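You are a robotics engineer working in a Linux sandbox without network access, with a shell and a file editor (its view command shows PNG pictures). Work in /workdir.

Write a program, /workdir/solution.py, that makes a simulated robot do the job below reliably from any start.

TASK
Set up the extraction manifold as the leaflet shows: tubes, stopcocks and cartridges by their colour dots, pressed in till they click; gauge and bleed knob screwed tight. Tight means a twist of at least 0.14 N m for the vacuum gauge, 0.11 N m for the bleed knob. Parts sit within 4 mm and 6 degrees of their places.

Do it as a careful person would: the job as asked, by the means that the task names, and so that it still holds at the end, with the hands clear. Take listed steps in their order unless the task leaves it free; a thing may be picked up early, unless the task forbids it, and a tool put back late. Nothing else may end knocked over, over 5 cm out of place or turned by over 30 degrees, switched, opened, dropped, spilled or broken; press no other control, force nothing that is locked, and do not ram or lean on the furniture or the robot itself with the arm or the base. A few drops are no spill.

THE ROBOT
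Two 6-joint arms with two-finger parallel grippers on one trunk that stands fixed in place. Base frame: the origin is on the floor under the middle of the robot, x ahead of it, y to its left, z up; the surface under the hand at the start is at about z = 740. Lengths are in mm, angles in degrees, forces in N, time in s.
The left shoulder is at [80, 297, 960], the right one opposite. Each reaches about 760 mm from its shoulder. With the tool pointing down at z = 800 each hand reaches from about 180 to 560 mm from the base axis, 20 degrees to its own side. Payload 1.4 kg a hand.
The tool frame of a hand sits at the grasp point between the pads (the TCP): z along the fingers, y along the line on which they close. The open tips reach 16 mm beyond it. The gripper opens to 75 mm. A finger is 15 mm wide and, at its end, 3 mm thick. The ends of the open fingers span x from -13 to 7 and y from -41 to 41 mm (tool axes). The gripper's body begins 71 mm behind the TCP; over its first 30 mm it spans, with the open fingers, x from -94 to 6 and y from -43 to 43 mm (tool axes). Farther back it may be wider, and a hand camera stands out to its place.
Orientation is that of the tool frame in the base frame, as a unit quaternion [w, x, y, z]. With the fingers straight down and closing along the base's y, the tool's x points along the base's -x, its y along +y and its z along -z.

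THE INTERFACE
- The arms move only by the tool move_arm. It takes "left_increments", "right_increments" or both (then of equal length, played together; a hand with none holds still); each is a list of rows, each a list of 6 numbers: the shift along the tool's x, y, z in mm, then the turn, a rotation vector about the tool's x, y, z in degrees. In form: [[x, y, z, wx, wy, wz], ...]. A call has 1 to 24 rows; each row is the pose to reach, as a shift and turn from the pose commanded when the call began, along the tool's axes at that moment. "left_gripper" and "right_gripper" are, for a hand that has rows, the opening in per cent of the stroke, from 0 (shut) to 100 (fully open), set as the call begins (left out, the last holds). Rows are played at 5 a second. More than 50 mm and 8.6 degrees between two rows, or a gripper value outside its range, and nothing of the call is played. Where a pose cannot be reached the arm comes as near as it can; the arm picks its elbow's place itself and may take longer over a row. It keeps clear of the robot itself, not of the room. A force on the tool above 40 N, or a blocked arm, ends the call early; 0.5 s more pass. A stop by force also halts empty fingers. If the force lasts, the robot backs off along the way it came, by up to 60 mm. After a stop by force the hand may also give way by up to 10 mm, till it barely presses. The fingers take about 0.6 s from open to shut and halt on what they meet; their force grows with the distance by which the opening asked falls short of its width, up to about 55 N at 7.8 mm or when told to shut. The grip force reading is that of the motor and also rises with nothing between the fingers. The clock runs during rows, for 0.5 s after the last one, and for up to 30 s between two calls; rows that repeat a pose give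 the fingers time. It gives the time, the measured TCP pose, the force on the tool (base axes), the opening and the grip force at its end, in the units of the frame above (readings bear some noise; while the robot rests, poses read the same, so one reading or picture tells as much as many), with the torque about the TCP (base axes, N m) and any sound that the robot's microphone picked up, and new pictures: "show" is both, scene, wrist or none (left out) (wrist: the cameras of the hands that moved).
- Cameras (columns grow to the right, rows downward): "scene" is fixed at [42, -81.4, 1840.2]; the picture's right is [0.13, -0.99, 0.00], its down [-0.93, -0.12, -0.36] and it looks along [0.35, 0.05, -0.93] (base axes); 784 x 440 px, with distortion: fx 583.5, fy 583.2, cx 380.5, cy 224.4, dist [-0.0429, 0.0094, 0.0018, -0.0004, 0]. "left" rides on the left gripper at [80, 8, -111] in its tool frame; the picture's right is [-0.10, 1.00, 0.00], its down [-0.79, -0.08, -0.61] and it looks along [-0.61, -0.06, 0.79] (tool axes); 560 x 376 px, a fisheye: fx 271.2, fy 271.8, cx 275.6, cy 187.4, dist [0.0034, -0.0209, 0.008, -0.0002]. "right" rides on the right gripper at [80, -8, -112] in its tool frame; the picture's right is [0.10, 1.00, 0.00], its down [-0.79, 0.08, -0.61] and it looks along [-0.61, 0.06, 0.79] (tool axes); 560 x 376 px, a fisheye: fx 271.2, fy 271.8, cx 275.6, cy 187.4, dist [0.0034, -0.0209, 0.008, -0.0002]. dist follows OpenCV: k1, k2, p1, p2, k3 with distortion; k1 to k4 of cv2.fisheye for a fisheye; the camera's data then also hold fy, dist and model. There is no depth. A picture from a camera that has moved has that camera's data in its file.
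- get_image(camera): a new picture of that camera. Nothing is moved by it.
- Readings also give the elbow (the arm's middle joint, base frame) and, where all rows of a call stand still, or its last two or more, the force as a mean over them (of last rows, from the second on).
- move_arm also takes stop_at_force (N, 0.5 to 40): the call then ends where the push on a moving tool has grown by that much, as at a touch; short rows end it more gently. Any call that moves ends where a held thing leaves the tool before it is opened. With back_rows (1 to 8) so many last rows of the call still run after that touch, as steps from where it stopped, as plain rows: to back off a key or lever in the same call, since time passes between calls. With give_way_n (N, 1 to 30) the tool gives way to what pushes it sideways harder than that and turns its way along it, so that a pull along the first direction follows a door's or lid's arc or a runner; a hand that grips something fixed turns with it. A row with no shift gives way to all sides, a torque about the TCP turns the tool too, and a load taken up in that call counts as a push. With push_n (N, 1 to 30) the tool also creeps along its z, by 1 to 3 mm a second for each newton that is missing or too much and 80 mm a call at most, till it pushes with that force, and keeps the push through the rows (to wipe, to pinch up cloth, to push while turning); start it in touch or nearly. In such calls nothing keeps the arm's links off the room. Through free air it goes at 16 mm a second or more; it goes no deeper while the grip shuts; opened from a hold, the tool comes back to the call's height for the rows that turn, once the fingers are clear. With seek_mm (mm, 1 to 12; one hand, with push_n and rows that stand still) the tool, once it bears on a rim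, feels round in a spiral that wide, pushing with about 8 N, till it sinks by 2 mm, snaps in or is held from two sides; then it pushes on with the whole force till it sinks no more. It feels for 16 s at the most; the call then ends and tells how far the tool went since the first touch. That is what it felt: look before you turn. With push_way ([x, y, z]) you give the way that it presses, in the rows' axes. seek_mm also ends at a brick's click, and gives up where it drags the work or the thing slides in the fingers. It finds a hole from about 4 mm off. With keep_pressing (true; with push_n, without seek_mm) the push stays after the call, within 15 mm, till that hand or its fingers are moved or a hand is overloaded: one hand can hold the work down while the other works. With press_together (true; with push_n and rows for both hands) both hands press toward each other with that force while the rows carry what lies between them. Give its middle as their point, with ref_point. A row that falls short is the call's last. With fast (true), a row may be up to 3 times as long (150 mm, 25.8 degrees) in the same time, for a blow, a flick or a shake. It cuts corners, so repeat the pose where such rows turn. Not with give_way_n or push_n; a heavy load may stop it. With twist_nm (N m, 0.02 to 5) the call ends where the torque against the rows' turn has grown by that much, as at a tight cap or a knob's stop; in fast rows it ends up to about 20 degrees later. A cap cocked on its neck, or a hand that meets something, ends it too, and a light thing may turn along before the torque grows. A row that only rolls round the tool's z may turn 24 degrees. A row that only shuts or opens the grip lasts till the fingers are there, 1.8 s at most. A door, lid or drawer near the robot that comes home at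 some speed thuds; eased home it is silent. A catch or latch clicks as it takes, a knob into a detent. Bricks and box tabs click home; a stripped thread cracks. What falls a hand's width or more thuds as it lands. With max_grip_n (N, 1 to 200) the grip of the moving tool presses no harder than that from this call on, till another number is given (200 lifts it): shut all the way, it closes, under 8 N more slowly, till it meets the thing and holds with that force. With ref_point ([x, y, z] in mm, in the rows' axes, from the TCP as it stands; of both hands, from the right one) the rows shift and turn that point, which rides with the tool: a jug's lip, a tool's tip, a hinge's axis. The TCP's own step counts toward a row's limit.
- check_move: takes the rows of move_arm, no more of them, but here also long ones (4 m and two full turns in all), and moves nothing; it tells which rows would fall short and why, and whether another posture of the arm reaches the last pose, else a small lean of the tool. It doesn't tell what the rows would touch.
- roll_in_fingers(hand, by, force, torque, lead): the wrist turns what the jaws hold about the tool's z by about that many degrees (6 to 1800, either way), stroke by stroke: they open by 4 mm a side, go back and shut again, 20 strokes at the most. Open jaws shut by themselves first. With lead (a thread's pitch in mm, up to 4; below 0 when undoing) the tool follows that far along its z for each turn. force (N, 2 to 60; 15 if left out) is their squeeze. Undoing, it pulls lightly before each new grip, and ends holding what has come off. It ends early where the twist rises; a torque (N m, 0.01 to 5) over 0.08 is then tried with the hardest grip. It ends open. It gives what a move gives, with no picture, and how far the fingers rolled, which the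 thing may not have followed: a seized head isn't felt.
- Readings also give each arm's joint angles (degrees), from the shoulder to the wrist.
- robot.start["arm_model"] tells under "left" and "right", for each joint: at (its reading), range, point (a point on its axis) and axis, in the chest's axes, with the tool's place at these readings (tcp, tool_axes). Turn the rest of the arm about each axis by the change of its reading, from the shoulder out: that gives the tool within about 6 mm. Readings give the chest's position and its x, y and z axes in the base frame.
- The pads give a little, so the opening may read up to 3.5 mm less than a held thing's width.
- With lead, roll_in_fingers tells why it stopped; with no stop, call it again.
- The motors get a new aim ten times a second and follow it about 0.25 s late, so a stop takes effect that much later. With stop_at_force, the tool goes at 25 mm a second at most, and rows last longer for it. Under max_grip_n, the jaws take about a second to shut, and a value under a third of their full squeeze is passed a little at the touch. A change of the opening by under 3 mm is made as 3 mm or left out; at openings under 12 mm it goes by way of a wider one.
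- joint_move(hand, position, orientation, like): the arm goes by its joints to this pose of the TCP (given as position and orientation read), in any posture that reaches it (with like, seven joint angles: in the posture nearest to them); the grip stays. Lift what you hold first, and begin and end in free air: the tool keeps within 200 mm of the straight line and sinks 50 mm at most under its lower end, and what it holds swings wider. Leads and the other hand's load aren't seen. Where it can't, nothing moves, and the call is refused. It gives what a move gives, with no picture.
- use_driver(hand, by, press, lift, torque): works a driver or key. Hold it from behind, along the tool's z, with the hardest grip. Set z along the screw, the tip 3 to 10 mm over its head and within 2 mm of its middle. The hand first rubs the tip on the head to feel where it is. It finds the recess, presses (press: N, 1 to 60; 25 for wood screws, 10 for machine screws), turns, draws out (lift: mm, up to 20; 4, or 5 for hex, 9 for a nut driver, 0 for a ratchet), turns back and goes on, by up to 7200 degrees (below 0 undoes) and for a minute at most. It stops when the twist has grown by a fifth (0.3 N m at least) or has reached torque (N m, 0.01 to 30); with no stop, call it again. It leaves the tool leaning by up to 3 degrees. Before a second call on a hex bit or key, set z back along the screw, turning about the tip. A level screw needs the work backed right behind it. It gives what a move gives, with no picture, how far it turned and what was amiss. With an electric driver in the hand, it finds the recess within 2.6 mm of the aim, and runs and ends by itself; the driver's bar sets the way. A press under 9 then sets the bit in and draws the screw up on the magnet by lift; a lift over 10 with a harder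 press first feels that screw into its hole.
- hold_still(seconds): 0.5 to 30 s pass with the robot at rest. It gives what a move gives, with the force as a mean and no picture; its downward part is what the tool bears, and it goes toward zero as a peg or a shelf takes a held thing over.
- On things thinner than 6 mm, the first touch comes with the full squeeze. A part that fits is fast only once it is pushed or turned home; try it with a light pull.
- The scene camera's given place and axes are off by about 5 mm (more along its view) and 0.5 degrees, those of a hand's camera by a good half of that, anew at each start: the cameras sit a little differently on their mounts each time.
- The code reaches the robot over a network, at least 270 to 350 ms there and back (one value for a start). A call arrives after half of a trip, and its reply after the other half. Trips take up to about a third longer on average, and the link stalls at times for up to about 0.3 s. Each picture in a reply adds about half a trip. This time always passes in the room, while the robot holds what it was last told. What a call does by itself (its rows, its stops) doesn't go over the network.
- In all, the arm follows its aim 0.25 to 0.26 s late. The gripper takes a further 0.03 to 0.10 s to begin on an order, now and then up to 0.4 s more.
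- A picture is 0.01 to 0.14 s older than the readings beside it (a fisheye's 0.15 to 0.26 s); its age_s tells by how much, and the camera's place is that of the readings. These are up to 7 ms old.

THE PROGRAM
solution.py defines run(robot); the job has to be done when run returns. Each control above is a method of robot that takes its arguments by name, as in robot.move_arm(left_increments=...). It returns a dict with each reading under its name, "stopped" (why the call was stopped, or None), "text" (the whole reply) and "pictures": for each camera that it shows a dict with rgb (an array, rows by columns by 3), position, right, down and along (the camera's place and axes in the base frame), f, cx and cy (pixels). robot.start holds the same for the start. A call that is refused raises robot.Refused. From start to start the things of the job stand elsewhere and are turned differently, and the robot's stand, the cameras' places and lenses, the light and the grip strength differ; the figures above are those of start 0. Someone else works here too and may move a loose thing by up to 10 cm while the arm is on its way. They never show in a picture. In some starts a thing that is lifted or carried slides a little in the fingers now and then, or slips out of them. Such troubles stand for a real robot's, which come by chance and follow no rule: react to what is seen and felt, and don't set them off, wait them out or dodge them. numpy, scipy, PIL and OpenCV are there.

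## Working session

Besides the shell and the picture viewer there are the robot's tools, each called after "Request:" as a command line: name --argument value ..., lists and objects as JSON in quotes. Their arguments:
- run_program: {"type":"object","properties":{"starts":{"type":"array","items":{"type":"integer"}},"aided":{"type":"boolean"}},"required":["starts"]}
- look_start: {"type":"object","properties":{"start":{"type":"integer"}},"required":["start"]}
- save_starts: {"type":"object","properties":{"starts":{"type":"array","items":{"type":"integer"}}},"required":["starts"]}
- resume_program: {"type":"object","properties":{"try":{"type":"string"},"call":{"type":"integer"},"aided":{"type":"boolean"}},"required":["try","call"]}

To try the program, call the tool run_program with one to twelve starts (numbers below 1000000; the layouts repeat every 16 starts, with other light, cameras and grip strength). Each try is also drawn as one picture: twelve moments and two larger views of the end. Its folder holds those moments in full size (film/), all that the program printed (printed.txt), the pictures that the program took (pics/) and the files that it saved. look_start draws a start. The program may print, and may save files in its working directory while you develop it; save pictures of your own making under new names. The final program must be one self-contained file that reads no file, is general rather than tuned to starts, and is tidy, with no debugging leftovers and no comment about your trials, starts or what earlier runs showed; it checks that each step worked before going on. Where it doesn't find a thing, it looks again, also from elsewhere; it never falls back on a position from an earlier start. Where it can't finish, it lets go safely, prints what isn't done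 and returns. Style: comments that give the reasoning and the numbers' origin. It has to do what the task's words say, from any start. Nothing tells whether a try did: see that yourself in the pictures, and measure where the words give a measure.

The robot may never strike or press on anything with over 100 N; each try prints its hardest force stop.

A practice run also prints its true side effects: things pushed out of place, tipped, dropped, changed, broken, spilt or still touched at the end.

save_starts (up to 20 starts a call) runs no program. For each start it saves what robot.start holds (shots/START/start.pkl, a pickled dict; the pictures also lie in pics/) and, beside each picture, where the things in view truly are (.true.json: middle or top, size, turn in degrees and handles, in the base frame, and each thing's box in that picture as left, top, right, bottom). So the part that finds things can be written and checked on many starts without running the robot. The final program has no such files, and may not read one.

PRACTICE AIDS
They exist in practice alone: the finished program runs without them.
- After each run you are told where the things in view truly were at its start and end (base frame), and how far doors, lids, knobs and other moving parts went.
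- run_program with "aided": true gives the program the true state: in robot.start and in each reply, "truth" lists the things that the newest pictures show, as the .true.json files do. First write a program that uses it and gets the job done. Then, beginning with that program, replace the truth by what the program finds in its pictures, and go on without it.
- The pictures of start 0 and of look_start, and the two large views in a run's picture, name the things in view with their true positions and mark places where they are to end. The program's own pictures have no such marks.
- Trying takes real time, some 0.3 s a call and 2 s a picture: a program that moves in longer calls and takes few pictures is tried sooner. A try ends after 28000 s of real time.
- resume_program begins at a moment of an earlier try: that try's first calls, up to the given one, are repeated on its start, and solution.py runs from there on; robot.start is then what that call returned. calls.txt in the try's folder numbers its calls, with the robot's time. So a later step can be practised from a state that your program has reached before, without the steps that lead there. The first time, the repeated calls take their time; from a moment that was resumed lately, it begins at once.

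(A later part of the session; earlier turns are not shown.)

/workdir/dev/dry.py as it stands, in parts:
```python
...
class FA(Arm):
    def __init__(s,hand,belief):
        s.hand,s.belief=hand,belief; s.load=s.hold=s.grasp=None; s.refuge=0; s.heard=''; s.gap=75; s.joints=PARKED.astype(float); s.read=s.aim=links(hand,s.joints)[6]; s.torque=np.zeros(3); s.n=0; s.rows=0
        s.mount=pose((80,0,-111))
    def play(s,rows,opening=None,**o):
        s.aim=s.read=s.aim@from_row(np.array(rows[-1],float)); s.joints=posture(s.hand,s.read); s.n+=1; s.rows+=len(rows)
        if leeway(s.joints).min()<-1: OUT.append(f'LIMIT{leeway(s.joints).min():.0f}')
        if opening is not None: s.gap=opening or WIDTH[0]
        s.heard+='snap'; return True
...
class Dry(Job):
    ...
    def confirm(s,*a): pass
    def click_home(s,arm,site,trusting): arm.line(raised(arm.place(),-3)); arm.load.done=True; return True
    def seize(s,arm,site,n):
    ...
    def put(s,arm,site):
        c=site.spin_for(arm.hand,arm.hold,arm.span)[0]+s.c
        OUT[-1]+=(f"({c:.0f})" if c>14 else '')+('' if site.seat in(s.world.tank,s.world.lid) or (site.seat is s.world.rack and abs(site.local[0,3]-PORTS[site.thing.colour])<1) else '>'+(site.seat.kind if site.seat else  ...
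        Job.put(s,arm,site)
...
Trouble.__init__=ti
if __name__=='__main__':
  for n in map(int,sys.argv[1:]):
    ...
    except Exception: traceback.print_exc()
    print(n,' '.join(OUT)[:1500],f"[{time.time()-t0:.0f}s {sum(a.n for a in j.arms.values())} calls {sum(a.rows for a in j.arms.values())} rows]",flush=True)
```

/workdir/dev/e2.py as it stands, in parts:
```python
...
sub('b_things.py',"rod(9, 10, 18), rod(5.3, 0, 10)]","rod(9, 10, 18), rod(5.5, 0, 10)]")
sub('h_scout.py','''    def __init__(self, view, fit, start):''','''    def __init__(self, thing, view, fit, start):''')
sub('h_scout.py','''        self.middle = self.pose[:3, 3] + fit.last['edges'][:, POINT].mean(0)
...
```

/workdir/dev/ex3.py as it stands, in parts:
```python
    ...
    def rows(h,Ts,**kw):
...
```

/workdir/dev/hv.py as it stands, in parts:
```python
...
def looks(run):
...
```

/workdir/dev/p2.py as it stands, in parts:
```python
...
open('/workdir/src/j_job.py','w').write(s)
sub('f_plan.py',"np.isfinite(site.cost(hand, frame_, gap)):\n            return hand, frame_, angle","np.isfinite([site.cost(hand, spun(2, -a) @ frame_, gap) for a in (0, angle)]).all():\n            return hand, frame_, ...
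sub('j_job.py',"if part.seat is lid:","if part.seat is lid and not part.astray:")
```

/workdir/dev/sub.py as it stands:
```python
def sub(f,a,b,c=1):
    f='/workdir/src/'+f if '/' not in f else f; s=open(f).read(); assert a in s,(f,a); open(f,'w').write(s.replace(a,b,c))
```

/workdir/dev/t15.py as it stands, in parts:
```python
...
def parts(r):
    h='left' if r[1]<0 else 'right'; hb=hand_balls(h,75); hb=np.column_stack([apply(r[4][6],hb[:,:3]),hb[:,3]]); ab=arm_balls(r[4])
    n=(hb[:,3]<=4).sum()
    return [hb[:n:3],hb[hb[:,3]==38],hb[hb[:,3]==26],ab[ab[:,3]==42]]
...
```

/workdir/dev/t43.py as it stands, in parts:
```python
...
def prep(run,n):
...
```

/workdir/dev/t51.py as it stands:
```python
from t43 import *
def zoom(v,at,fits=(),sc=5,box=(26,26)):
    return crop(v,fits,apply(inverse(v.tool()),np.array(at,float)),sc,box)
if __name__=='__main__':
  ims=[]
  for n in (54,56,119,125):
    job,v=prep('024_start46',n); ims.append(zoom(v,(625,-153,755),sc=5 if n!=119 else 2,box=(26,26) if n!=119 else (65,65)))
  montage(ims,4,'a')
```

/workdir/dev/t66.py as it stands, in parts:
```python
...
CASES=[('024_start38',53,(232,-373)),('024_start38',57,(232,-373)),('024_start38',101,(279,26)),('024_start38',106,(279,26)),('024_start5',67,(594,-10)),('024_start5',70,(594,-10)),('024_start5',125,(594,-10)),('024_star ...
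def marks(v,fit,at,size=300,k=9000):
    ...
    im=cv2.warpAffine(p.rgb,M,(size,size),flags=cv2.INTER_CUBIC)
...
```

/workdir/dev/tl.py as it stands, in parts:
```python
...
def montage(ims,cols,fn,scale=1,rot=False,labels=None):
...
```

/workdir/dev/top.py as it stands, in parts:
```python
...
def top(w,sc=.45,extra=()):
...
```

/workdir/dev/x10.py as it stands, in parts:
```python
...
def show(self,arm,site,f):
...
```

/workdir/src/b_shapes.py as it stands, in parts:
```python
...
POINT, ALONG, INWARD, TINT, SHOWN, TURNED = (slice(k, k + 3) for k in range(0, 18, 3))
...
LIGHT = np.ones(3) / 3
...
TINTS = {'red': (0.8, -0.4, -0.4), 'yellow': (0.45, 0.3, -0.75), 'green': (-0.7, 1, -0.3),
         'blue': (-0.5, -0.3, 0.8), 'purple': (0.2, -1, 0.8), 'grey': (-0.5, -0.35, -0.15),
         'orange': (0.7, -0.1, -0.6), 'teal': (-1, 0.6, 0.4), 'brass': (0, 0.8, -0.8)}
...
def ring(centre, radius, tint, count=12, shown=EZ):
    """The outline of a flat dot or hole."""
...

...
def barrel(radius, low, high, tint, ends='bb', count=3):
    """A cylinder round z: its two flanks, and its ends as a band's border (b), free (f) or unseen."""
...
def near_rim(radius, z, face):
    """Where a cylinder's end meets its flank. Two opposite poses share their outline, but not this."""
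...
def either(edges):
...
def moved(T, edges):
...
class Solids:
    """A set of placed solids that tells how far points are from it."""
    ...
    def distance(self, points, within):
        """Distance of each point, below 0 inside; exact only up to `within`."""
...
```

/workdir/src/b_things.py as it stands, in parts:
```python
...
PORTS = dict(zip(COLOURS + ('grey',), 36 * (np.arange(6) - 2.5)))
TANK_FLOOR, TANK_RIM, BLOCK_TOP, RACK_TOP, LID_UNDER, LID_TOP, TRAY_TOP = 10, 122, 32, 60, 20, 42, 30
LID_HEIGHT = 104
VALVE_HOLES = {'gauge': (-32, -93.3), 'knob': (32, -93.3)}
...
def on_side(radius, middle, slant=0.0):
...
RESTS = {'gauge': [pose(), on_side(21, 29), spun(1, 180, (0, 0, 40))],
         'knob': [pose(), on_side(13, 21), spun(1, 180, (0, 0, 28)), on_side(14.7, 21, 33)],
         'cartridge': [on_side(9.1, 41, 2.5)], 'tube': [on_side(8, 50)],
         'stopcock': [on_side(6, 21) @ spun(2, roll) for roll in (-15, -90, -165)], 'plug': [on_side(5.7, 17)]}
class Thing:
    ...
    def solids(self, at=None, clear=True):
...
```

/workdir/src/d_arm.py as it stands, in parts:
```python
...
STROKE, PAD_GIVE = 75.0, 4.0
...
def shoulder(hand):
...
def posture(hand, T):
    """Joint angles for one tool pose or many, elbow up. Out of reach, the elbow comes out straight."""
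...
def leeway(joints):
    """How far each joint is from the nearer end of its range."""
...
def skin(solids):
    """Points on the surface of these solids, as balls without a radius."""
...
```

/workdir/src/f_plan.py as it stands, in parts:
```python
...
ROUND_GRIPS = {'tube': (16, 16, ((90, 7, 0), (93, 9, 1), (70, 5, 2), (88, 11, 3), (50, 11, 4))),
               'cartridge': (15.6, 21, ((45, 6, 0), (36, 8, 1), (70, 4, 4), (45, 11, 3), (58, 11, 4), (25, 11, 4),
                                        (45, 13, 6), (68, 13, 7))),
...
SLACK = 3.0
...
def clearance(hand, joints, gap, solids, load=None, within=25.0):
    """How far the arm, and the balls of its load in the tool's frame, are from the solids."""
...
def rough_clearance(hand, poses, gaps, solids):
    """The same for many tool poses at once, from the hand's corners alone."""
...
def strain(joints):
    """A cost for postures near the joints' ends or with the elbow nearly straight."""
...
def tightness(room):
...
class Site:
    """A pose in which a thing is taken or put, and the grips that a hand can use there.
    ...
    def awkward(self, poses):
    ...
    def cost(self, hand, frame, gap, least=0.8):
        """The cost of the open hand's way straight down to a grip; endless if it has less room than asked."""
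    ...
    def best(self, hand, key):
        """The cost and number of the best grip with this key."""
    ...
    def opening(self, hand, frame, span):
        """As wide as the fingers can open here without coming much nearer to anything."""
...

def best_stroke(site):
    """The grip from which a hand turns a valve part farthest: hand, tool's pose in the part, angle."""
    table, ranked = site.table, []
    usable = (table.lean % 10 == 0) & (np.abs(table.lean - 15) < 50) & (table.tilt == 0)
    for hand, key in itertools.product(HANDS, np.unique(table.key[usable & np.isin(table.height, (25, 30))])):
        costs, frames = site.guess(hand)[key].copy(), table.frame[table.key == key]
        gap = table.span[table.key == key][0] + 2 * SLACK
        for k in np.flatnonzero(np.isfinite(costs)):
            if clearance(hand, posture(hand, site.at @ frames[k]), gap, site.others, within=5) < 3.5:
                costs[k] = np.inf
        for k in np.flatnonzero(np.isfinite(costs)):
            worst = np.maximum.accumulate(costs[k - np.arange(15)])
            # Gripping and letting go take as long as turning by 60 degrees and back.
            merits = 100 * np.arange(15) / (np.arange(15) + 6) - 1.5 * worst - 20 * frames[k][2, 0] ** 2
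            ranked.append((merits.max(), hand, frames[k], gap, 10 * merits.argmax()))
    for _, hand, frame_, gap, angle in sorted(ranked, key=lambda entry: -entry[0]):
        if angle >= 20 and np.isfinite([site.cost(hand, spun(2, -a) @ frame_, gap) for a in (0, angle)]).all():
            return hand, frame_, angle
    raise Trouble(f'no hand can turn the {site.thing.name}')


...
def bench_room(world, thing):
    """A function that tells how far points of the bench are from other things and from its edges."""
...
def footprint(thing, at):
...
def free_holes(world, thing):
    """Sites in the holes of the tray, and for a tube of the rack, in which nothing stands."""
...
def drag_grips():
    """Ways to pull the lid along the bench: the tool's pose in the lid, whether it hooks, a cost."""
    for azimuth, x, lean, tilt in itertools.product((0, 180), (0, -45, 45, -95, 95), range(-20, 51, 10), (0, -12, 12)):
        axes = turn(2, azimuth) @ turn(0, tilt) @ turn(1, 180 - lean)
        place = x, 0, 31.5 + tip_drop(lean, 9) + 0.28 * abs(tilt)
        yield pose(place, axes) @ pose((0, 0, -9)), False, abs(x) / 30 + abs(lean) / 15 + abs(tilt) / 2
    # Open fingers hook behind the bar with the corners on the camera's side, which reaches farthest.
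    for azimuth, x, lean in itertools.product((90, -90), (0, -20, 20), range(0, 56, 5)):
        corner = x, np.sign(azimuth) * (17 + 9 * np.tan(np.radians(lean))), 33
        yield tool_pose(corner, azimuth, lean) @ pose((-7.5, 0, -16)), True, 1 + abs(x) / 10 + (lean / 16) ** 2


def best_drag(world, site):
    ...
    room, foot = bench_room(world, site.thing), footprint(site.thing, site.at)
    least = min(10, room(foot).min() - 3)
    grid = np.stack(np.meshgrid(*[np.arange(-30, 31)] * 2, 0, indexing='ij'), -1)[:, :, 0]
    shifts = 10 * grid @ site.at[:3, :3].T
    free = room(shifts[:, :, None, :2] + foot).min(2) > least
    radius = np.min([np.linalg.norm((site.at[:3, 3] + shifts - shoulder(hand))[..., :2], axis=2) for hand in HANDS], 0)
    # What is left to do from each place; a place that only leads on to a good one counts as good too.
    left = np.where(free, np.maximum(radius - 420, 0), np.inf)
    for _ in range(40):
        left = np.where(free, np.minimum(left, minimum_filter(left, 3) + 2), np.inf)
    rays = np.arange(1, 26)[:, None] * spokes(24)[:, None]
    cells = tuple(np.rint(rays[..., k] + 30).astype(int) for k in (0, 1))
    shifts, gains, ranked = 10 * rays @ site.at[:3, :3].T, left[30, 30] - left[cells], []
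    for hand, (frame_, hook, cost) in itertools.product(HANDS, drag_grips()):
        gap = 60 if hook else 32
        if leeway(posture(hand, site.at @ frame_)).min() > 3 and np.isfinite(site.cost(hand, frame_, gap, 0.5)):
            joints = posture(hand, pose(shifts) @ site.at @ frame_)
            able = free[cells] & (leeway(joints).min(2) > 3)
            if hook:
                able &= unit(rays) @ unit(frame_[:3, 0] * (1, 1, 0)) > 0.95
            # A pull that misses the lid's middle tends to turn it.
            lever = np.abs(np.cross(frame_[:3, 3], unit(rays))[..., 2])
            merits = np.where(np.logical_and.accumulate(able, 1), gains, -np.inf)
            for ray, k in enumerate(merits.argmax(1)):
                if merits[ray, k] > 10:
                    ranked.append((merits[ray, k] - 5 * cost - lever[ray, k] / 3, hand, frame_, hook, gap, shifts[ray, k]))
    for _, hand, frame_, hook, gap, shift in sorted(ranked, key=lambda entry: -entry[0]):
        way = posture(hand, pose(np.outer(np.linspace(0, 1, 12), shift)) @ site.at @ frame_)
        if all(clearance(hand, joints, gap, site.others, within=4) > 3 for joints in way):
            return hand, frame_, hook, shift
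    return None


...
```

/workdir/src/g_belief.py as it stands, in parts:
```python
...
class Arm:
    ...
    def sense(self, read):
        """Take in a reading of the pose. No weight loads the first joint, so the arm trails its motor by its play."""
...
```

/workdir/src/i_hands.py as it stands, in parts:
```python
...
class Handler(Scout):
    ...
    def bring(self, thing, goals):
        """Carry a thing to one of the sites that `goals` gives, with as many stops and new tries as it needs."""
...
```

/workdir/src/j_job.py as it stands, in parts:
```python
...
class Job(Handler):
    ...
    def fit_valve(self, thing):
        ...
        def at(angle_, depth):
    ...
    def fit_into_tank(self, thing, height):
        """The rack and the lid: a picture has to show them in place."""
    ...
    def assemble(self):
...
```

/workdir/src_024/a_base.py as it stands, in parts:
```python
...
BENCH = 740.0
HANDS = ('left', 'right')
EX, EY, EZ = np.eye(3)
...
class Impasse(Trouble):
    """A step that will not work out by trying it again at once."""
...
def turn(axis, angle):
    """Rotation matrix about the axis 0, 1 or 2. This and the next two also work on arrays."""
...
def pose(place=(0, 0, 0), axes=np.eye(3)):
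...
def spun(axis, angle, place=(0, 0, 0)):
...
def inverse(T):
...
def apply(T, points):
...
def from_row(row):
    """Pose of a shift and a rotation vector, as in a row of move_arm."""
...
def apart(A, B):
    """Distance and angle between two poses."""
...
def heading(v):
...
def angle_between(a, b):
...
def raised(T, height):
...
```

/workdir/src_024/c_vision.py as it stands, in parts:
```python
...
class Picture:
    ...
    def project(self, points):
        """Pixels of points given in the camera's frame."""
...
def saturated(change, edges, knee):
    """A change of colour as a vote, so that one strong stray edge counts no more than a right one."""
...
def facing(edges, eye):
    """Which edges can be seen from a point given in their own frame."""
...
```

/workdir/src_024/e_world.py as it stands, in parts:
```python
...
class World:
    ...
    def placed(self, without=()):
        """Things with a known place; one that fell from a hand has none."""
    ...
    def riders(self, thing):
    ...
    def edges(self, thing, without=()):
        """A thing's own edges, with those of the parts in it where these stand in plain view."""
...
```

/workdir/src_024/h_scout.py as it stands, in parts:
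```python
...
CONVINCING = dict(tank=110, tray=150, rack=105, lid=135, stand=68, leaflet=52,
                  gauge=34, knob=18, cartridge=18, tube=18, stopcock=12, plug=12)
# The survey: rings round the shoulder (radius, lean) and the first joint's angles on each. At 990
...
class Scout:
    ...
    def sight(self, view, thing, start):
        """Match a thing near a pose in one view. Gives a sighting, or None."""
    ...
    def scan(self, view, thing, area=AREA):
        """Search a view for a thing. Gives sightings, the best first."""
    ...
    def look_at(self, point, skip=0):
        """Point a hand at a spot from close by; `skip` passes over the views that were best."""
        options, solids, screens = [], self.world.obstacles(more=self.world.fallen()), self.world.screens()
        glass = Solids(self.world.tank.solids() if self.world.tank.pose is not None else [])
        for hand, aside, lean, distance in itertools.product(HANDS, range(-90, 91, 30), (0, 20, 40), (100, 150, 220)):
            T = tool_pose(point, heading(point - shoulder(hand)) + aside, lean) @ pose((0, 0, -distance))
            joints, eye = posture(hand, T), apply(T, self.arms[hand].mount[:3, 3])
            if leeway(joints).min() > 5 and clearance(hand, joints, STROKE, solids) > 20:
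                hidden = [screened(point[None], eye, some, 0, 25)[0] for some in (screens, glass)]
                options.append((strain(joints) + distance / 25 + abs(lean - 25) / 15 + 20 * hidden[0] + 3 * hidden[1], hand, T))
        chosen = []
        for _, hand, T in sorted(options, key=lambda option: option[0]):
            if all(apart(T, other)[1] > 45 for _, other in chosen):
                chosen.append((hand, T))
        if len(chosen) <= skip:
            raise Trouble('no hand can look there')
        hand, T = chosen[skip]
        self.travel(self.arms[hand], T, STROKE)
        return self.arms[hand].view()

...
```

```bash
cd /workdir/dev; export OMP_NUM_THREADS=1; python - <<'EOF'
from sub import sub
sub('f_plan.py','if merits[ray, k] > 10:','if merits[ray, k] > 3:')
sub('h_scout.py','knob=18,','knob=22,')
sub('h_scout.py','''+ 3 * hidden[1], hand, T))
        chosen = []
        for _, hand, T in sorted(options, key=lambda option: option[0]):
            if all(apart(T, other)[1] > 45 for _, other in chosen):
                chosen.append((hand, T))
''','''+ 3 * hidden[1], hand, T, eye))
        chosen = []
        for _, hand, T, eye in sorted(options, key=lambda option: option[0]):
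            if all(angle_between(eye - point, other - point) > 18 for _, _, other in chosen):
                chosen.append((hand, T, eye))
''')
sub('h_scout.py','hand, T = chosen[skip]','hand, T, _ = chosen[skip]')
sub('/workdir/dev/dry.py','s.n=0; s.rows=0','s.n=0; s.rows=0; s.lag=0.')
sub('/workdir/dev/dry.py',"s.aim=s.read=s.aim@from_row(np.array(rows[-1],float)); s.joints=posture(s.hand,s.read);","s.aim=s.aim@from_row(np.array(rows[-1],float)); s.sense(s.aim);")
sub('/workdir/dev/dry.py','trusting','hard')
EOF
cat > mc.py <<'EOF'
# mc.py kind reps [layouts]: dry planner on displaced things
from dry import *
import dry
dry.VERB=0
def stage(j,kind):
    w=j.world; T=w.tank.pose; order=['gauge','knob','rack','tube','cartridge','lid']; k=order.index({'tray':'tube'}.get(kind,kind))
    for t in (w.gauge,w.knob)[:k]: t.pose=T@pose((*VALVE_HOLES[t.kind],BLOCK_TOP-8)); t.seat=w.tank; t.done=True
    if k>2: w.rack.pose=raised(T,TANK_FLOOR); w.rack.done=True
    if k>3:
        for t in w.parts['tube']: t.pose=w.rack.pose@pose((PORTS[t.colour],0,4)); t.seat=w.rack; t.done=True
    if k>4:
        for t in w.parts['cartridge']:
            if t.seat is None: s=free_holes(w,t)[0]; t.pose=s.at; t.seat=s.seat
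def case(n,kind,rep):
    rng=np.random.default_rng(100*n+rep); j=Dry(n); w=j.world; stage(j,kind)
    t=[t for t in w.parts[kind] if t.seat is None][0] if kind=='cartridge' else getattr(w,kind)
    others=Solids([s for o in w.placed([t]+w.riders(t)) for s in o.solids()]); mid=apply(t.pose,(0,0,41 if kind=='cartridge' else 0))*(1,1,0)+BENCH*EZ
    for _ in range(300):
        p=mid+turn(2,rng.uniform(0,360))@EX*rng.uniform(40,100)
        T=spun(2,rng.uniform(0,360),p)@RESTS[kind][1] if kind in VALVE_HOLES else spun(2,rng.uniform(-10,10),p)@pose(-mid)@t.pose
        if others.distance(skin(t.solids(T))[:,:3],10).min()>(2 if kind in RESTS else 8) and skin(t.solids(T))[:,0].min()>178: break
    w.put(t,T); return j,t,p
if __name__=='__main__':
  kind=sys.argv[1]; bad=tot=0
  for n in list(map(int,sys.argv[3:])) or range(16):
    for rep in range(int(sys.argv[2])):
        j,t,p=case(n,kind,rep); w=j.world; OUT.clear(); t0=time.time(); h=heading(t.pose[:,2 if kind in RESTS else 0])
        try:
            if kind in VALVE_HOLES: j.fit_valve(t)
            elif kind=='cartridge': j.bring(t,lambda: [] if t.seat else free_holes(w,t))
            elif kind=='tray':
                j.assemble(); assert not j.reasons
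            else: j.fit_into_tank(t,TANK_FLOOR if kind=='rack' else LID_HEIGHT)
            ok=True
        except (Trouble,AssertionError): ok=False
        tot+=1; bad+=not ok
        print('ok ' if ok else 'BAD',kind,n,rep,p[:2],f'h{h:.0f}','r%.0f'%min(np.hypot(*(p-shoulder(h))[:2]) for h in HANDS),' '.join(OUT)[-200:],f'{time.time()-t0:.0f}s',flush=True)
  print('SUM',kind,bad,tot)
EOF
(python mc.py lid 3 > mc_lid.txt 2>&1; python mc.py rack 3 > mc_rack.txt 2>&1;  python mc.py cartridge 3 > mc_cartridge.txt 2>&1 ) & (python mc.py gauge 3 > mc_gauge.txt 2>&1; python mc.py knob 3 > mc_knob.txt 2>&1); wait; grep -hv '^ok' mc_*.txt | cut -c1-150
```

```text
BAD cartridge 4 0 [681. 519.] h70 r658 !no hand can bring the purple cartridge to its place! 5s
BAD cartridge 5 1 [530. -61.] h-1 r527 !no hand can bring the blue cartridge to its place! 5s
BAD cartridge 11 0 [680. 421.] h-60 r632 !no hand can bring the purple cartridge to its place! 4s
SUM cartridge 3 48
BAD gauge 3 0 [ 611. -164.] h137 r568 !no hand can bring the gauge to its place! 3s
BAD gauge 3 1 [604. -69.] h125 r591 !no hand can bring the gauge to its place! 3s
BAD gauge 3 2 [ 651. -182.] h-1 r603 !no hand can bring the gauge to its place! 3s
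BAD gauge 9 0 [ 683. -184.] h-33 r633 !no hand can bring the gauge to its place! 4s
BAD gauge 9 1 [ 653. -226.] h111 r597 !no hand can bring the gauge to its place! 5s
BAD gauge 15 0 [272. -84.] h163 r303 !no hand can bring the gauge to its place! 5s
SUM gauge 6 48
BAD knob 4 0 [579. -84.] h-8 r562 !no hand can bring the knob to its place! 4s
BAD knob 4 2 [518. -72.] h11 r512 !no hand can bring the knob to its place! 5s
BAD knob 7 1 [ 284. -116.] h-26 r290 !no hand can bring the knob to its place! 3s
BAD knob 14 0 [580. -84.] h2 r563 !no hand can bring the knob to its place! 5s
BAD knob 14 2 [ 580. -143.] h-79 r543 !no hand can bring the knob to its place! 5s
BAD knob 15 0 [ 196. -284.] h-117 r136 !no hand can bring the knob to its place! 6s
BAD knob 15 2 [ 246. -186.] h-22 r218 !no hand can bring the knob to its place! 6s
SUM knob 7 48
BAD lid 9 2 [ 679. -293.] h-87 r619 drag:NONE !the lid is out of reach! 1s
BAD lid 12 0 [ 630. -137.] h95 r593 drag:NONE !the lid is out of reach! 1s
BAD lid 12 2 [ 628. -102.] h95 r601 drag:lpinchx102L49t12[  2. -30.] drag:NONE !the lid is out of reach! 1s
SUM lid 3 48
SUM rack 0 48
```

```bash
cd /workdir/dev; export OMP_NUM_THREADS=1; python - <<'EOF'
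from sub import sub
sub('f_plan.py','''def best_stroke(site):''','''def rough_grip(site):
    """Any pinch at all of a small thing that no proper grip reaches: hand, tool's pose in the thing, opening."""
    solids, ranked = site.thing.solids(site.at), []
    azimuth, lean, tilt, aside, beyond = np.array(list(itertools.product(
        range(0, 360, 10), range(-45, 76, 8), range(-40, 41, 10), (0, -4, 4), (5, 9, 13))), float).T
    axes, middle = turn(2, azimuth) @ turn(0, tilt) @ turn(1, 180 - lean), solids[0][0][:3, 3]
    reach = axes[:, :, 1] @ (skin(solids)[:, :3] - middle).T
    gaps = np.minimum(np.ptp(reach, axis=1) + 2 * SLACK, STROKE)
    poses = pose(middle) @ pose(axes=axes) @ pose(np.column_stack([aside, (reach.min(1) + reach.max(1)) / 2, -beyond]))
    # Closing pads turn a thing square to themselves, unless they meet it nearly end on.
    costs = 12 * (axes[:, :, 1] @ site.at[:3, 2]) ** 2 + np.abs(aside) + beyond ** 2 / 20 + site.awkward(poses)
    for hand in HANDS:
        joints = posture(hand, poses)
        some = np.flatnonzero(np.minimum(leeway(joints), leeway(posture(hand, raised(poses, site.lift)))).min(1) > 2)
        room = rough_clearance(hand, poses[some], gaps[some], site.others) if len(some) else np.zeros(0)
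        ranked += [(cost, hand, k) for cost, k, free in zip(costs[some] + tightness(room) + strain(joints[some]), some, room) if free > 0]
    for _, hand, k in sorted(ranked)[:1500]:
        if np.isfinite(site.cost(hand, inverse(site.at) @ poses[k], gaps[k], 0)):
            return hand, inverse(site.at) @ poses[k], gaps[k]
    raise Impasse(f'no hand gets at the {site.thing.name}')


def best_stroke(site):''')
EOF
cat > t67.py <<'EOF'
from mc import *
from top import top
ims=[];L=[]
for l in [l for k in ('cartridge','gauge','knob','lid') for l in open(f'mc_{k}.txt') if l[:3]=='BAD']:
    _,kind,n,rep=l.split()[:4]; j,t,p=case(int(n),kind,int(rep)); t0=time.time(); site=Site(j.world,t,None,t.pose)
    try:
        assert kind!='lid'
        h,f,g=rough_grip(site); T=site.at@f; r=f'{h} z{T[:3,2]*100} y{T[:3,1]*100} ax{abs(f[2,1]):.2f} gap{g:.0f} mid{apply(inverse(T),t.solids()[0][0][:3,3])}'
    except (Impasse,AssertionError): r='NONE'; im=top(j.world,.8); c=np.round(np.array([750-p[1],950-p[0]])*.8).astype(int)+200; ims.append(np.pad(im,((200,200),(200,200),(0,0)))[c[1]-110:c[1]+110,c[0]-140:c[0]+140].copy()); L.append(f'{kind} {n} {rep}')
    print(kind,n,rep,p[:2],r,f'{time.time()-t0:.0f}s')
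montage(ims,4,'a',labels=L)
EOF
python t67.py
```

```text
cartridge 4 0 [681. 519.] left z[ 50.  60. -63.] y[-77.  64.   0.] ax0.34 gap45 mid[ 4. -2.  9.] 0s
cartridge 5 1 [530. -61.] right z[ 10.  17. -98.] y[-87.  50.  -0.] ax0.87 gap75 mid[-0. -1.  9.] 1s
cartridge 11 0 [680. 421.] left z[ 59. -34. -73.] y[50. 87. -0.] ax0.50 gap54 mid[ 0.  2. 13.] 0s
gauge 3 0 [ 611. -164.] NONE 1s
gauge 3 1 [604. -69.] NONE 1s
gauge 3 2 [ 651. -182.] right z[ 43.  41. -81.] y[-49.  85.  17.] ax0.50 gap53 mid[-0.  0.  5.] 0s
gauge 9 0 [ 683. -184.] right z[ 59.  34. -73.] y[-50.  87.  -0.] ax0.89 gap54 mid[ 0. -5.  5.] 0s
gauge 9 1 [ 653. -226.] right z[ 33.  49. -81.] y[-93.  34. -17.] ax0.65 gap52 mid[ 0. -0.  5.] 0s
gauge 15 0 [272. -84.] left z[ 23. -39. -89.] y[87. 50.  0.] ax0.69 gap53 mid[ 0. -1.  5.] 1s
knob 4 0 [579. -84.] right z[ 15.  32. -94.] y[60. 72. 34.] ax0.50 gap35 mid[ 4.  0. 13.] 1s
knob 4 2 [518. -72.] NONE 1s
knob 7 1 [ 284. -116.] left z[   9.   -0. -100.] y[  -0. -100.    0.] ax0.43 gap35 mid[0. 0. 9.] 1s
knob 14 0 [580. -84.] NONE 0s
knob 14 2 [ 580. -143.] NONE 0s
knob 15 0 [ 196. -284.] left z[-36. -63. -69.] y[ 93. -16. -34.] ax0.27 gap35 mid[ 0. -0. 13.] 1s
knob 15 2 [ 246. -186.] left z[ 16. -43. -89.] y[94. 34. -0.] ax0.74 gap38 mid[0. 2. 9.] 1s
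lid 9 2 [ 679. -293.] NONE 0s
lid 12 0 [ 630. -137.] NONE 0s
lid 12 2 [ 628. -102.] NONE 0s
```

View /workdir/v/a.png

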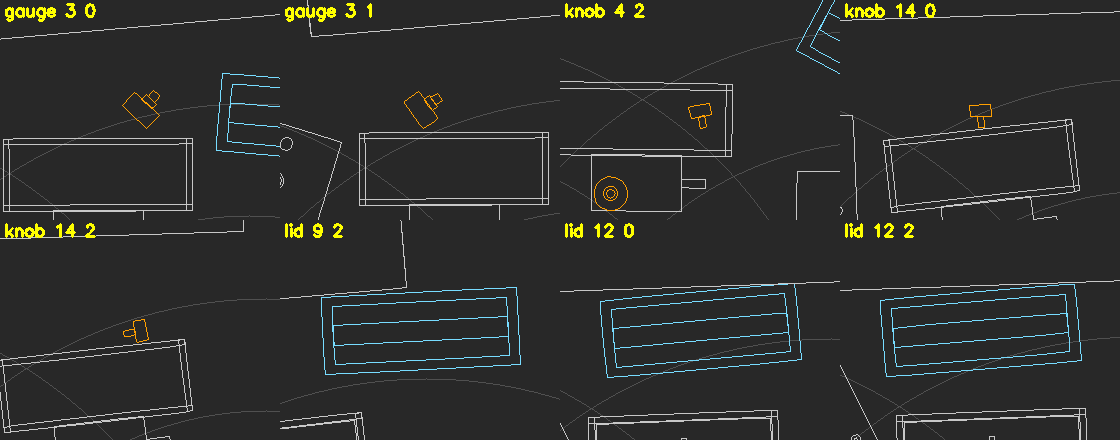

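```bash
cd /workdir/dev; export OMP_NUM_THREADS=1; python - <<'EOF'
from mc import *
np.set_printoptions(precision=0,suppress=True,linewidth=200)
for n,rep in ((9,2),(12,0),(12,2)):
    j,t,p=case(n,'lid',rep); w=j.world; site=Site(w,t,None,t.pose); room,foot=bench_room(w,t),footprint(t,t.pose); print(n,rep,room(foot).min(),w.borders)
    for h,(f,hook,c) in itertools.product(HANDS,drag_grips()):
        q=posture(h,site.at@f)
        if leeway(q).min()>3 and (abs(f[0,3])<1 or not hook) and hook:
            cl={o.name:clearance(h,q,60,Solids(o.solids())) for o in (w.tank,w.leaflet,w.lid,w.tray)}
            print(' ',h[0],'lean %.0f'%np.degrees(np.arcsin(-f[2,0])),{k:round(v) for k,v in cl.items() if v<2},np.isfinite(site.cost(h,f,60,.5)),end=';')
    print()
EOF
```

```text
9 2 2.6727264648492195 (array([ 293., -523.]), array([934., 403.]))
  r lean 40 {} True;  r lean 45 {} True;  r lean 50 {} True;  r lean 55 {} True;
12 0 0.6883274820120988 (array([ 248., -489.]), array([893., 404.]))
  r lean 35 {'tank': -22} False;  r lean 40 {'tank': -18} False;  r lean 45 {'tank': -15} False;  r lean 50 {'tank': -14} False;  r lean 55 {'tank': -14} False;
12 2 3.009257917355626 (array([ 248., -489.]), array([893., 404.]))
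  r lean 35 {'tank': -21} False;  r lean 40 {'tank': -17} False;  r lean 45 {'tank': -14} False;  r lean 50 {'tank': -13} False;  r lean 55 {'tank': -13} False;
```

```bash
cd /workdir/dev; export OMP_NUM_THREADS=1; python - <<'EOF'
from sub import sub
sub('f_plan.py','''    for _ in range(40):
        left = np.where(free, np.minimum(left, minimum_filter(left, 3) + 2), np.inf)''','''    for size in [(1, 3), (3, 1)] * 40:
        left = np.where(free, np.minimum(left, minimum_filter(left, size) + 2), np.inf)''')
sub('f_plan.py','range(-20, 51, 10), (0, -12, 12)):','range(-20, 51, 10), (0, -12, 12, -22, 22)):')
EOF
(python mc.py lid 6 0 3 4 6 7 > o1.txt 2>&1) & python mc.py lid 6 9 11 12 14 > o2.txt; wait; cat o1.txt o2.txt | grep -E 'BAD|SUM|drag.*drag|t-?22' | cut -c1-220
```

```text
SUM lid 0 30
ok  lid 9 2 [ 679. -293.] h-87 r619 drag:rhookx-0L40t0[-38. -12.] drag:rpinchx2L10t-12[ -59. -116.] lid:r-5>bench[ 415. -465.]^1 lid:r35 4s
BAD lid 9 3 [ 729. -439.] h-98 r684 drag:NONE !the lid is out of reach! 1s
ok  lid 9 4 [ 632. -308.] h-93 r572 drag:rpinchx-0L0t12[ -3. -60.] LIMIT-7 drag:rhookx-0L30t0[-160.    9.] lid:r-20 3s
BAD lid 9 5 [ 733. -404.] h-98 r681 drag:NONE !the lid is out of reach! 1s
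BAD lid 11 3 [ 715. -228.] h102 r659 drag:rhookx-0L50t0[-18.  -9.] drag:NONE !the lid is out of reach! 2s
BAD lid 12 0 [ 630. -137.] h95 r593 drag:NONE !the lid is out of reach! 1s
ok  lid 12 1 [ 603. -131.] h91 r569 drag:rpinchx0L0t12[   3. -240.] drag:rhookx0L25t0[-140.   -2.] lid:r10 3s
ok  lid 12 2 [ 628. -102.] h95 r601 drag:lpinchx102L49t12[-12. -69.] drag:rpinchx-2L10t-12[  16. -189.] drag:rhookx-0L30t0[-159.  -13.] lid:r10 4s
BAD lid 12 3 [ 617. -147.] h102 r578 drag:NONE !the lid is out of reach! 1s
ok  lid 12 4 [ 609. -101.] h93 r584 drag:rpinchx0L0t12[  12. -250.] drag:rhookx-0L30t0[-105.  -33.] lid:r10 3s
SUM lid 5 24
```

```bash
cd /workdir/dev; export OMP_NUM_THREADS=1; cat > t68.py <<'EOF'
from t66 import *
def shape(rd=19.2,rb=21,lo=19.3,hi=38.6,hexr=9.3):
    e=[ring((0,0,40),rd,LIGHT,28),either(barrel(rb,lo,hi,LIGHT,'ff')),near_rim(20.3,18.6,-EZ),barrel(5.5,0,10,TINTS['brass'],'f-'),barrel(hexr,10,18,TINTS['brass'],'-b')]
    return np.vstack(e)
if __name__=='__main__':
  ims=[]
  for run,n,c in CASES:
    job,v=prep(run,n); t=job.world.gauge; t.astray=True; t.pose=pose((*c,900)); t.edges=shape()
    RESTS['gauge'][3:]=[on_side(23,29,s) for s in (-20,20)]
    L=job.world.leaflet.pose; job.world.leaflet.pose=None
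    ss=job.scan(v,t,[(m-50,m+50) for m in c]); print(n,show(ss),apply(inverse(L),ss[0].middle)); ims.append(marks(v,ss[0].fit,ss[0].middle))
  montage(ims,4,'a')
EOF
python t68.py
```

```text
53 39/63@232,-371,762^-0.00h-169 30/55@232,-371,762^0.00h-171 13/53@229,-380,760^0.00h100 [ 263.  -434.1   21.4]
57 38/58@232,-372,760^0.00h-171 27/49@232,-372,761^0.00h-164 18/41@236,-366,767^-0.34h-154 [ 263.2 -433.4   19.5]
101 17/39@279,26,761^0.00h-92 16/39@276,29,766^-0.34h-84 7/44@282,-17,761^0.00h94 [-133.5 -389.9   21.6]
106 30/66@280,25,761^0.00h-90 10/48@282,28,757^0.34h-102 10/48@277,26,761^0.34h-85 [-132.9 -389.6   21.3]
67 32/57@582,-9,765^-0.34h-123 24/50@591,19,760^-0.00h150 19/47@593,-4,760^0.00h-138 [-96.8 -34.   25.3]
70 22/49@593,28,762^0.00h-153 14/55@578,-5,760^0.34h-110 17/40@596,24,766^-0.34h65 [-134.4  -26.2   21.8]
125 18/40@582,-8,765^-0.34h-125 17/39@587,-15,760^0.00h175 [-97.6 -33.   24.6]
138 40/67@586,-31,760^0.34h115 33/60@580,-34,759^0.34h99 33/54@579,-15,766^-0.34h-137 [-75.2 -27.9  19.9]
```

View /workdir/v/a.png

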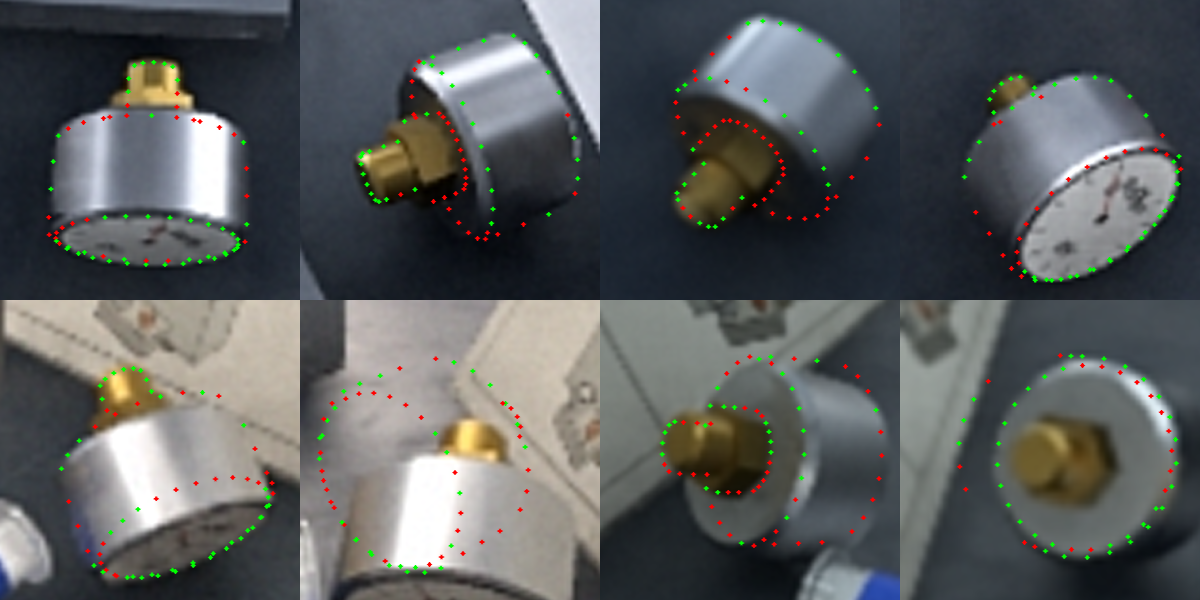

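```bash
cd /workdir/dev; export OMP_NUM_THREADS=1; cat > t69.py <<'EOF'
from t68 import *
def support(pictures,edges,poses,reach):
    """mean vote per visible edge"""
    total=count=0
    for picture,camera in pictures:
        views=(inverse(camera)@poses).astype(np.float32)
        eyes=-np.einsum('nij,ni->nj',views[:,:3,:3],views[:,:3,3])
        k,e=np.nonzero(facing(edges,eyes[:,None]))
        steps=(edges[:,POINT]+np.array([reach,-reach])[:,None,None]*edges[:,INWARD]).astype(np.float32)
        seen=np.einsum('nij,snj->sni',views[k,:3,:3],steps[:,e])+views[k,:3,3]
        cells=picture.cells(picture.project(seen)); colours=picture.sharp.reshape(-1,3)[cells]
        votes=saturated(((colours[0]-colours[1])*edges[e,TINT]).sum(-1),edges[e],15)*(picture.hidden.ravel()[cells[0]]==0)
        total=total+np.bincount(k,votes,len(poses)); count=count+np.bincount(k,minlength=len(poses))
    return total/count
def polish(pictures,edges,T):
    random,middle=np.random.default_rng(0),pose(edges[:,POINT].mean(0)); edges=moved(inverse(middle),edges); T=T@middle
    mean,cov=np.zeros(6),np.diag([6,6,5,20,20,20])**2.
    for reach in np.linspace(3.5,1.3,10):
        rows=random.multivariate_normal(mean,cov,300)
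        poses=pose(T[:3,3]+rows[:,:3],Rotation.from_rotvec(rows[:,3:],degrees=True).as_matrix()@T[:3,:3])
        sc=support(pictures,edges,poses,reach); best=rows[np.argsort(-sc)[:25]]
        cov=.7*(best-mean).T@(best-mean)/25+.15*cov; mean=best.mean(0)
    return sc.max(),poses[sc.argmax()]@inverse(middle)
def over(v,t,T,size=150):
    p=v.picture(); view=inverse(v.camera())@T; e=t.edges[facing(t.edges,inverse(view)[:3,3])]; px=p.project(apply(view,e[:,POINT])); at=apply(T,t.edges[:,POINT].mean(0))
    c=p.project(apply(inverse(v.camera()),at)); b=dict(gauge=10000,knob=7000,cartridge=14000)[t.kind]/np.linalg.norm(v.camera()[:3,3]-at); s=size/2/b; M=np.array([[-s,0,size/2+s*c[0]],[0,-s,size/2+s*c[1]]])
    im=cv2.warpAffine(p.rgb,M,(size,size),flags=cv2.INTER_CUBIC)
    for u in px: cv2.circle(im,tuple(np.round((M@np.r_[u,1])*4).astype(int)),4,(0,255,0),-1,cv2.LINE_AA,2)
    return im
G=[('38',(53,57),(232,-373)),('38',(101,106),(279,26)),('5',(67,70,75),(590,-10)),('5',(125,138),(590,-10)),('3',(101,112),(590,-130)),('3',(51,56),(635,-85)),('41',(52,54),(629,-201)),('34',(52,54),(533,-276)),('5',(142,145,150),(480,220)),('5',(153,155,158),(480,-440)),('5',(160,162,165),(613,-280)),('5',(169,174,180),(430,310))]
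if __name__=='__main__':
  ims=[];L=[]
  for run,ns,c in G:
    starts=[];V=[]; t0=time.time()
    for n in ns:
        job,v=prep('024_start'+run,n); t=job.world.gauge; t.astray=True; t.pose=pose((*c,900))
        if len(sys.argv)>1: t.edges=shape()
        V.append(v); starts+=[s.pose for s in job.scan(v,t,[(m-90,m+90) for m in c])[:4]]
    P=[(v.picture(),v.camera()) for v in V]; t1=time.time()
    R=sorted([polish(P,t.edges,T) for T in starts],key=lambda r:-r[0])
    print(run,ns,' '.join('%.2f@%.0f,%.0f,%.0f^%.2fh%.0f'%(s,*apply(T,(0,0,29)),T[2,2],heading(T[:,2])) for s,T in R[:4]),f'{t1-t0:.0f}+{time.time()-t1:.0f}s',flush=True)
    for v in V[:3 if len(L)<17 else 1]: ims.append(over(v,t,R[0][1])); L.append(f'{run}:{v.r["n"]}')
  montage(ims,7,'a',labels=L)
EOF
python t69.py > o1.txt & sleep 1; python t69.py x; wait; echo; cat o1.txt; python t69.py x >/dev/null
```

```text
38 (53, 57) 0.39@224,-373,774^0.43h-170 0.39@224,-373,774^0.43h-169 0.39@223,-373,774^0.41h-171 0.38@224,-373,774^0.44h-170 1+3s
38 (101, 106) 0.41@278,14,765^0.77h-122 0.41@280,14,761^0.85h-138 0.41@279,14,764^0.78h-124 0.37@279,15,763^0.05h-92 1+3s
5 (67, 70, 75) 0.29@574,-19,766^-0.32h-120 0.26@584,-14,763^0.01h-159 0.26@583,-15,763^0.01h-159 0.26@584,-14,763^0.02h-159 1+7s
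5 (125, 138) 0.29@574,-16,766^-0.42h-116 0.29@574,-19,765^-0.44h-117 0.28@575,-21,763^-0.50h-109 1+1s
3 (101, 112) 0.32@596,-133,755^0.60h-109 0.32@597,-130,752^0.61h-111 0.31@595,-134,757^0.57h-108 0.31@595,-135,757^0.60h-109 1+4s
3 (51, 56) 0.41@637,-86,768^1.00h171 0.40@637,-86,768^1.00h165 0.26@640,-89,786^-0.35h124 0.26@666,-74,766^-0.22h-157 1+3s
41 (52, 54) 0.40@639,-203,763^0.77h169 0.38@635,-202,765^0.91h-172 0.38@635,-202,765^0.91h-171 0.29@649,-209,768^0.12h160 1+2s
34 (52, 54) 0.43@542,-253,758^0.53h-111 0.43@532,-276,769^1.00h-104 0.43@532,-276,769^1.00h-107 1+1s
5 (142, 145, 150) 0.25@410,296,771^-0.90h-89 0.25@412,296,771^-0.91h-82 0.21@426,314,790^0.16h31 0.21@427,314,791^0.18h30 1+3s
5 (153, 155, 158) 0.29@511,-426,787^0.66h28 0.23@469,-479,776^-0.95h12 0.23@468,-479,776^-0.95h15 0.22@489,-425,779^0.05h-90 1+3s
5 (160, 162, 165) 0.24@613,-197,760^0.54h-164 0.24@616,-198,754^0.70h174 0.22@612,-198,756^0.74h140 0.22@609,-285,752^0.69h-179 1+5s
5 (169, 174, 180) 0.28@415,294,774^-0.81h-74 0.22@413,314,804^0.85h51 0.21@398,312,786^-0.31h175 0.18@484,237,779^-0.83h-114 1+5s

38 (53, 57) 0.39@222,-373,766^0.07h-170 0.38@222,-373,767^0.08h-168 0.38@222,-373,767^0.09h-169 0.34@247,-368,750^-0.97h8 1+2s
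38 (101, 106) 0.44@280,14,761^0.85h-135 0.43@280,15,762^0.03h-91 0.43@280,15,761^0.84h-138 0.43@280,16,762^0.01h-91 1+3s
5 (67, 70, 75) 0.30@584,-14,763^-0.03h-157 0.29@584,-14,763^-0.02h-157 0.29@584,-14,763^-0.04h-157 0.28@592,13,766^-0.54h57 1+7s
5 (125, 138) 0.31@585,-23,761^-0.55h-74 0.30@582,-28,759^-0.47h-100 0.30@580,-21,764^-0.46h-76 1+1s
3 (101, 112) 0.39@595,-132,756^0.60h-108 0.38@595,-133,757^0.60h-108 0.38@595,-133,757^0.59h-108 0.38@595,-132,756^0.59h-108 1+3s
3 (51, 56) 0.47@636,-86,768^1.00h117 0.46@636,-86,768^1.00h155 0.29@666,-75,766^-0.30h-163 0.28@646,-109,771^-0.32h111 1+3s
41 (52, 54) 0.43@632,-201,767^0.99h-169 0.43@632,-202,767^0.99h-171 0.39@639,-204,762^0.78h166 0.32@651,-209,767^-0.00h158 1+3s
34 (52, 54) 0.49@532,-276,769^1.00h-114 0.49@532,-276,769^1.00h-139 0.44@544,-250,755^0.53h-111 1+1s
5 (142, 145, 150) 0.31@411,321,774^-0.80h94 0.31@409,303,769^-0.99h-115 0.30@410,301,770^-0.98h-97 0.25@428,307,776^-0.76h2 1+3s
5 (153, 155, 158) 0.34@485,-450,775^-0.55h-65 0.31@512,-428,786^0.67h26 0.31@494,-427,774^-0.65h6 0.21@458,-496,788^-0.22h-123 1+2s
5 (160, 162, 165) 0.27@617,-198,754^0.59h174 0.27@617,-198,754^0.60h173 0.26@615,-197,759^0.48h-169 0.26@609,-287,755^0.52h175 1+6s
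5 (169, 174, 180) 0.29@427,325,793^-0.03h53 0.28@427,326,793^-0.03h53 0.28@430,324,790^-0.11h43 0.27@419,293,774^-0.77h-59 1+6s
```

View /workdir/v/a.png

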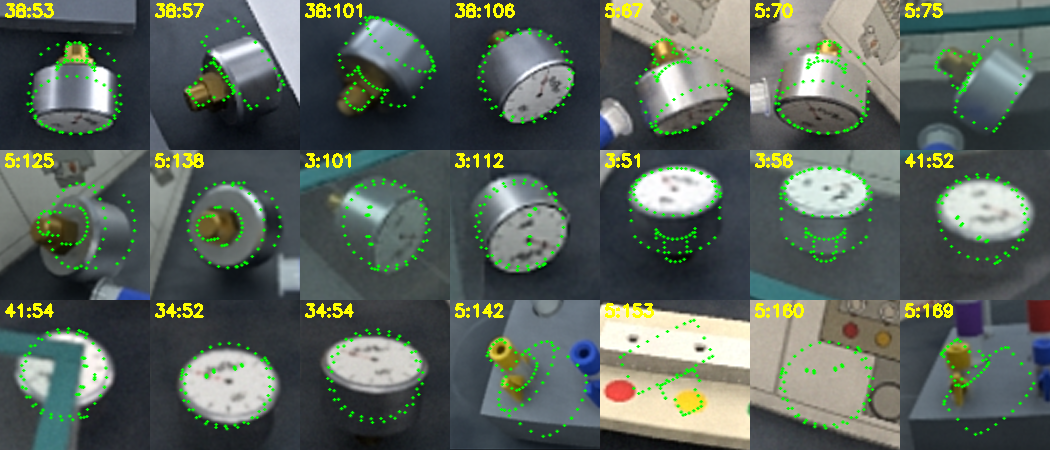

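```bash
cd /workdir/dev; export OMP_NUM_THREADS=1; cat > t70.py <<'EOF'
from t66 import *
import re
def shape(rd=19.2,zd=40,rb=21,lo=19.3,hi=38.6,hexr=9.3,rn=20.3,zn=18.6,rs=5.5,z0=0,zh=10):
    return np.vstack([ring((0,0,zd),rd,LIGHT,28),either(barrel(rb,lo,hi,LIGHT,'ff')),near_rim(rn,zn,-EZ),barrel(rs,z0,10,TINTS['brass'],'f-'),barrel(hexr,zh,18,TINTS['brass'],'f-')])
C=[]
for run in ['024_start%d'%n for n in (38,3,5,46,12,34,42,33,43)]+['023_start6']:
    k=0
    for n,r in looks(run).items():
        if 'gauge' in r['things'] and r['things']['gauge'][1] is None and n<135 and not(run=='024_start5' and n>55):
            T=r['things']['gauge'][0]; loc=apply(inverse(r['tool']),T[:3,3]); lying=abs(T[2,2])<.5
            if np.hypot(*loc[:2])<60 and loc[2]<200 and (lying or k<2): C.append((run,n,lying)+prep(run,n)); k+=1
def ev(P,show=False):
    e=shape(**P); tot=np.zeros(2)
    for run,n,lying,job,v in C:
        t=job.world.gauge; t.edges=e
        if not hasattr(v,'p'): v.p=v.picture(); v.picture=lambda v=v:v.p
        s=job.sight(v,t,t.pose); tot[int(lying)]+=s.count*(1.6-.6/s.share) if s else 0
        if show: print(f"{run[9:]}:{n}{'L'*int(lying)}={s.count if s else 0}/{s.share*100 if s else 0:.0f}",end=' ')
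    if show: print(tot)
    return tot[0]+2*tot[1]
P=dict(rd=20.6,zd=39.6,rb=20.7,lo=18.9,hi=39.2,hexr=9.3,rn=20.3,zn=18.6,rs=5.5,z0=0,zh=10); best=ev(P,True)
for step in (.8,.8,.4):
    for k in P:
        for d in (step,-step):
            Q={**P,k:P[k]+d}; s=ev(Q)
            if s>best+3: best,P=s,Q; break
    print(round(best),{k:round(v,1) for k,v in P.items()},flush=True)
ev(P,True)
EOF
python t70.py
```

```text
38:57L=44/66 38:70L=52/66 38:73L=55/71 38:95L=32/55 38:98L=27/47 38:101L=34/51 38:106L=52/68 38:112L=33/57 38:115L=30/52 3:71=53/69 3:85=36/46 5:52=54/90 46:50=47/81 46:63=47/73 12:52=51/86 12:60=45/71 34:54=47/71 34:69=46/66 42:50=51/86 42:61=53/83 33:51=51/86 33:59=53/87 43:55=54/92 43:72=54/86 [611.2 215.6]
1110 {'rd': 20.6, 'zd': 39.6, 'rb': 20.7, 'lo': 18.1, 'hi': 39.2, 'hexr': 9.3, 'rn': 19.5, 'zn': 18.6, 'rs': 5.5, 'z0': 0, 'zh': 9.2}
1155 {'rd': 20.6, 'zd': 39.6, 'rb': 20.7, 'lo': 18.1, 'hi': 40.0, 'hexr': 9.3, 'rn': 20.3, 'zn': 18.6, 'rs': 5.5, 'z0': 0, 'zh': 9.2}
1155 {'rd': 20.6, 'zd': 39.6, 'rb': 20.7, 'lo': 18.1, 'hi': 40.0, 'hexr': 9.3, 'rn': 20.3, 'zn': 18.6, 'rs': 5.5, 'z0': 0, 'zh': 9.2}
38:57L=47/70 38:70L=55/68 38:73L=52/67 38:95L=38/70 38:98L=38/67 38:101L=37/55 38:106L=51/67 38:112L=37/66 38:115L=34/62 3:71=49/62 3:85=37/48 5:52=54/90 46:50=48/81 46:63=50/78 12:52=51/86 12:60=56/89 34:54=46/61 34:69=46/60 42:50=51/86 42:61=54/84 33:51=51/85 33:59=53/87 43:55=54/90 43:72=55/86 [619.4 267.8]
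```

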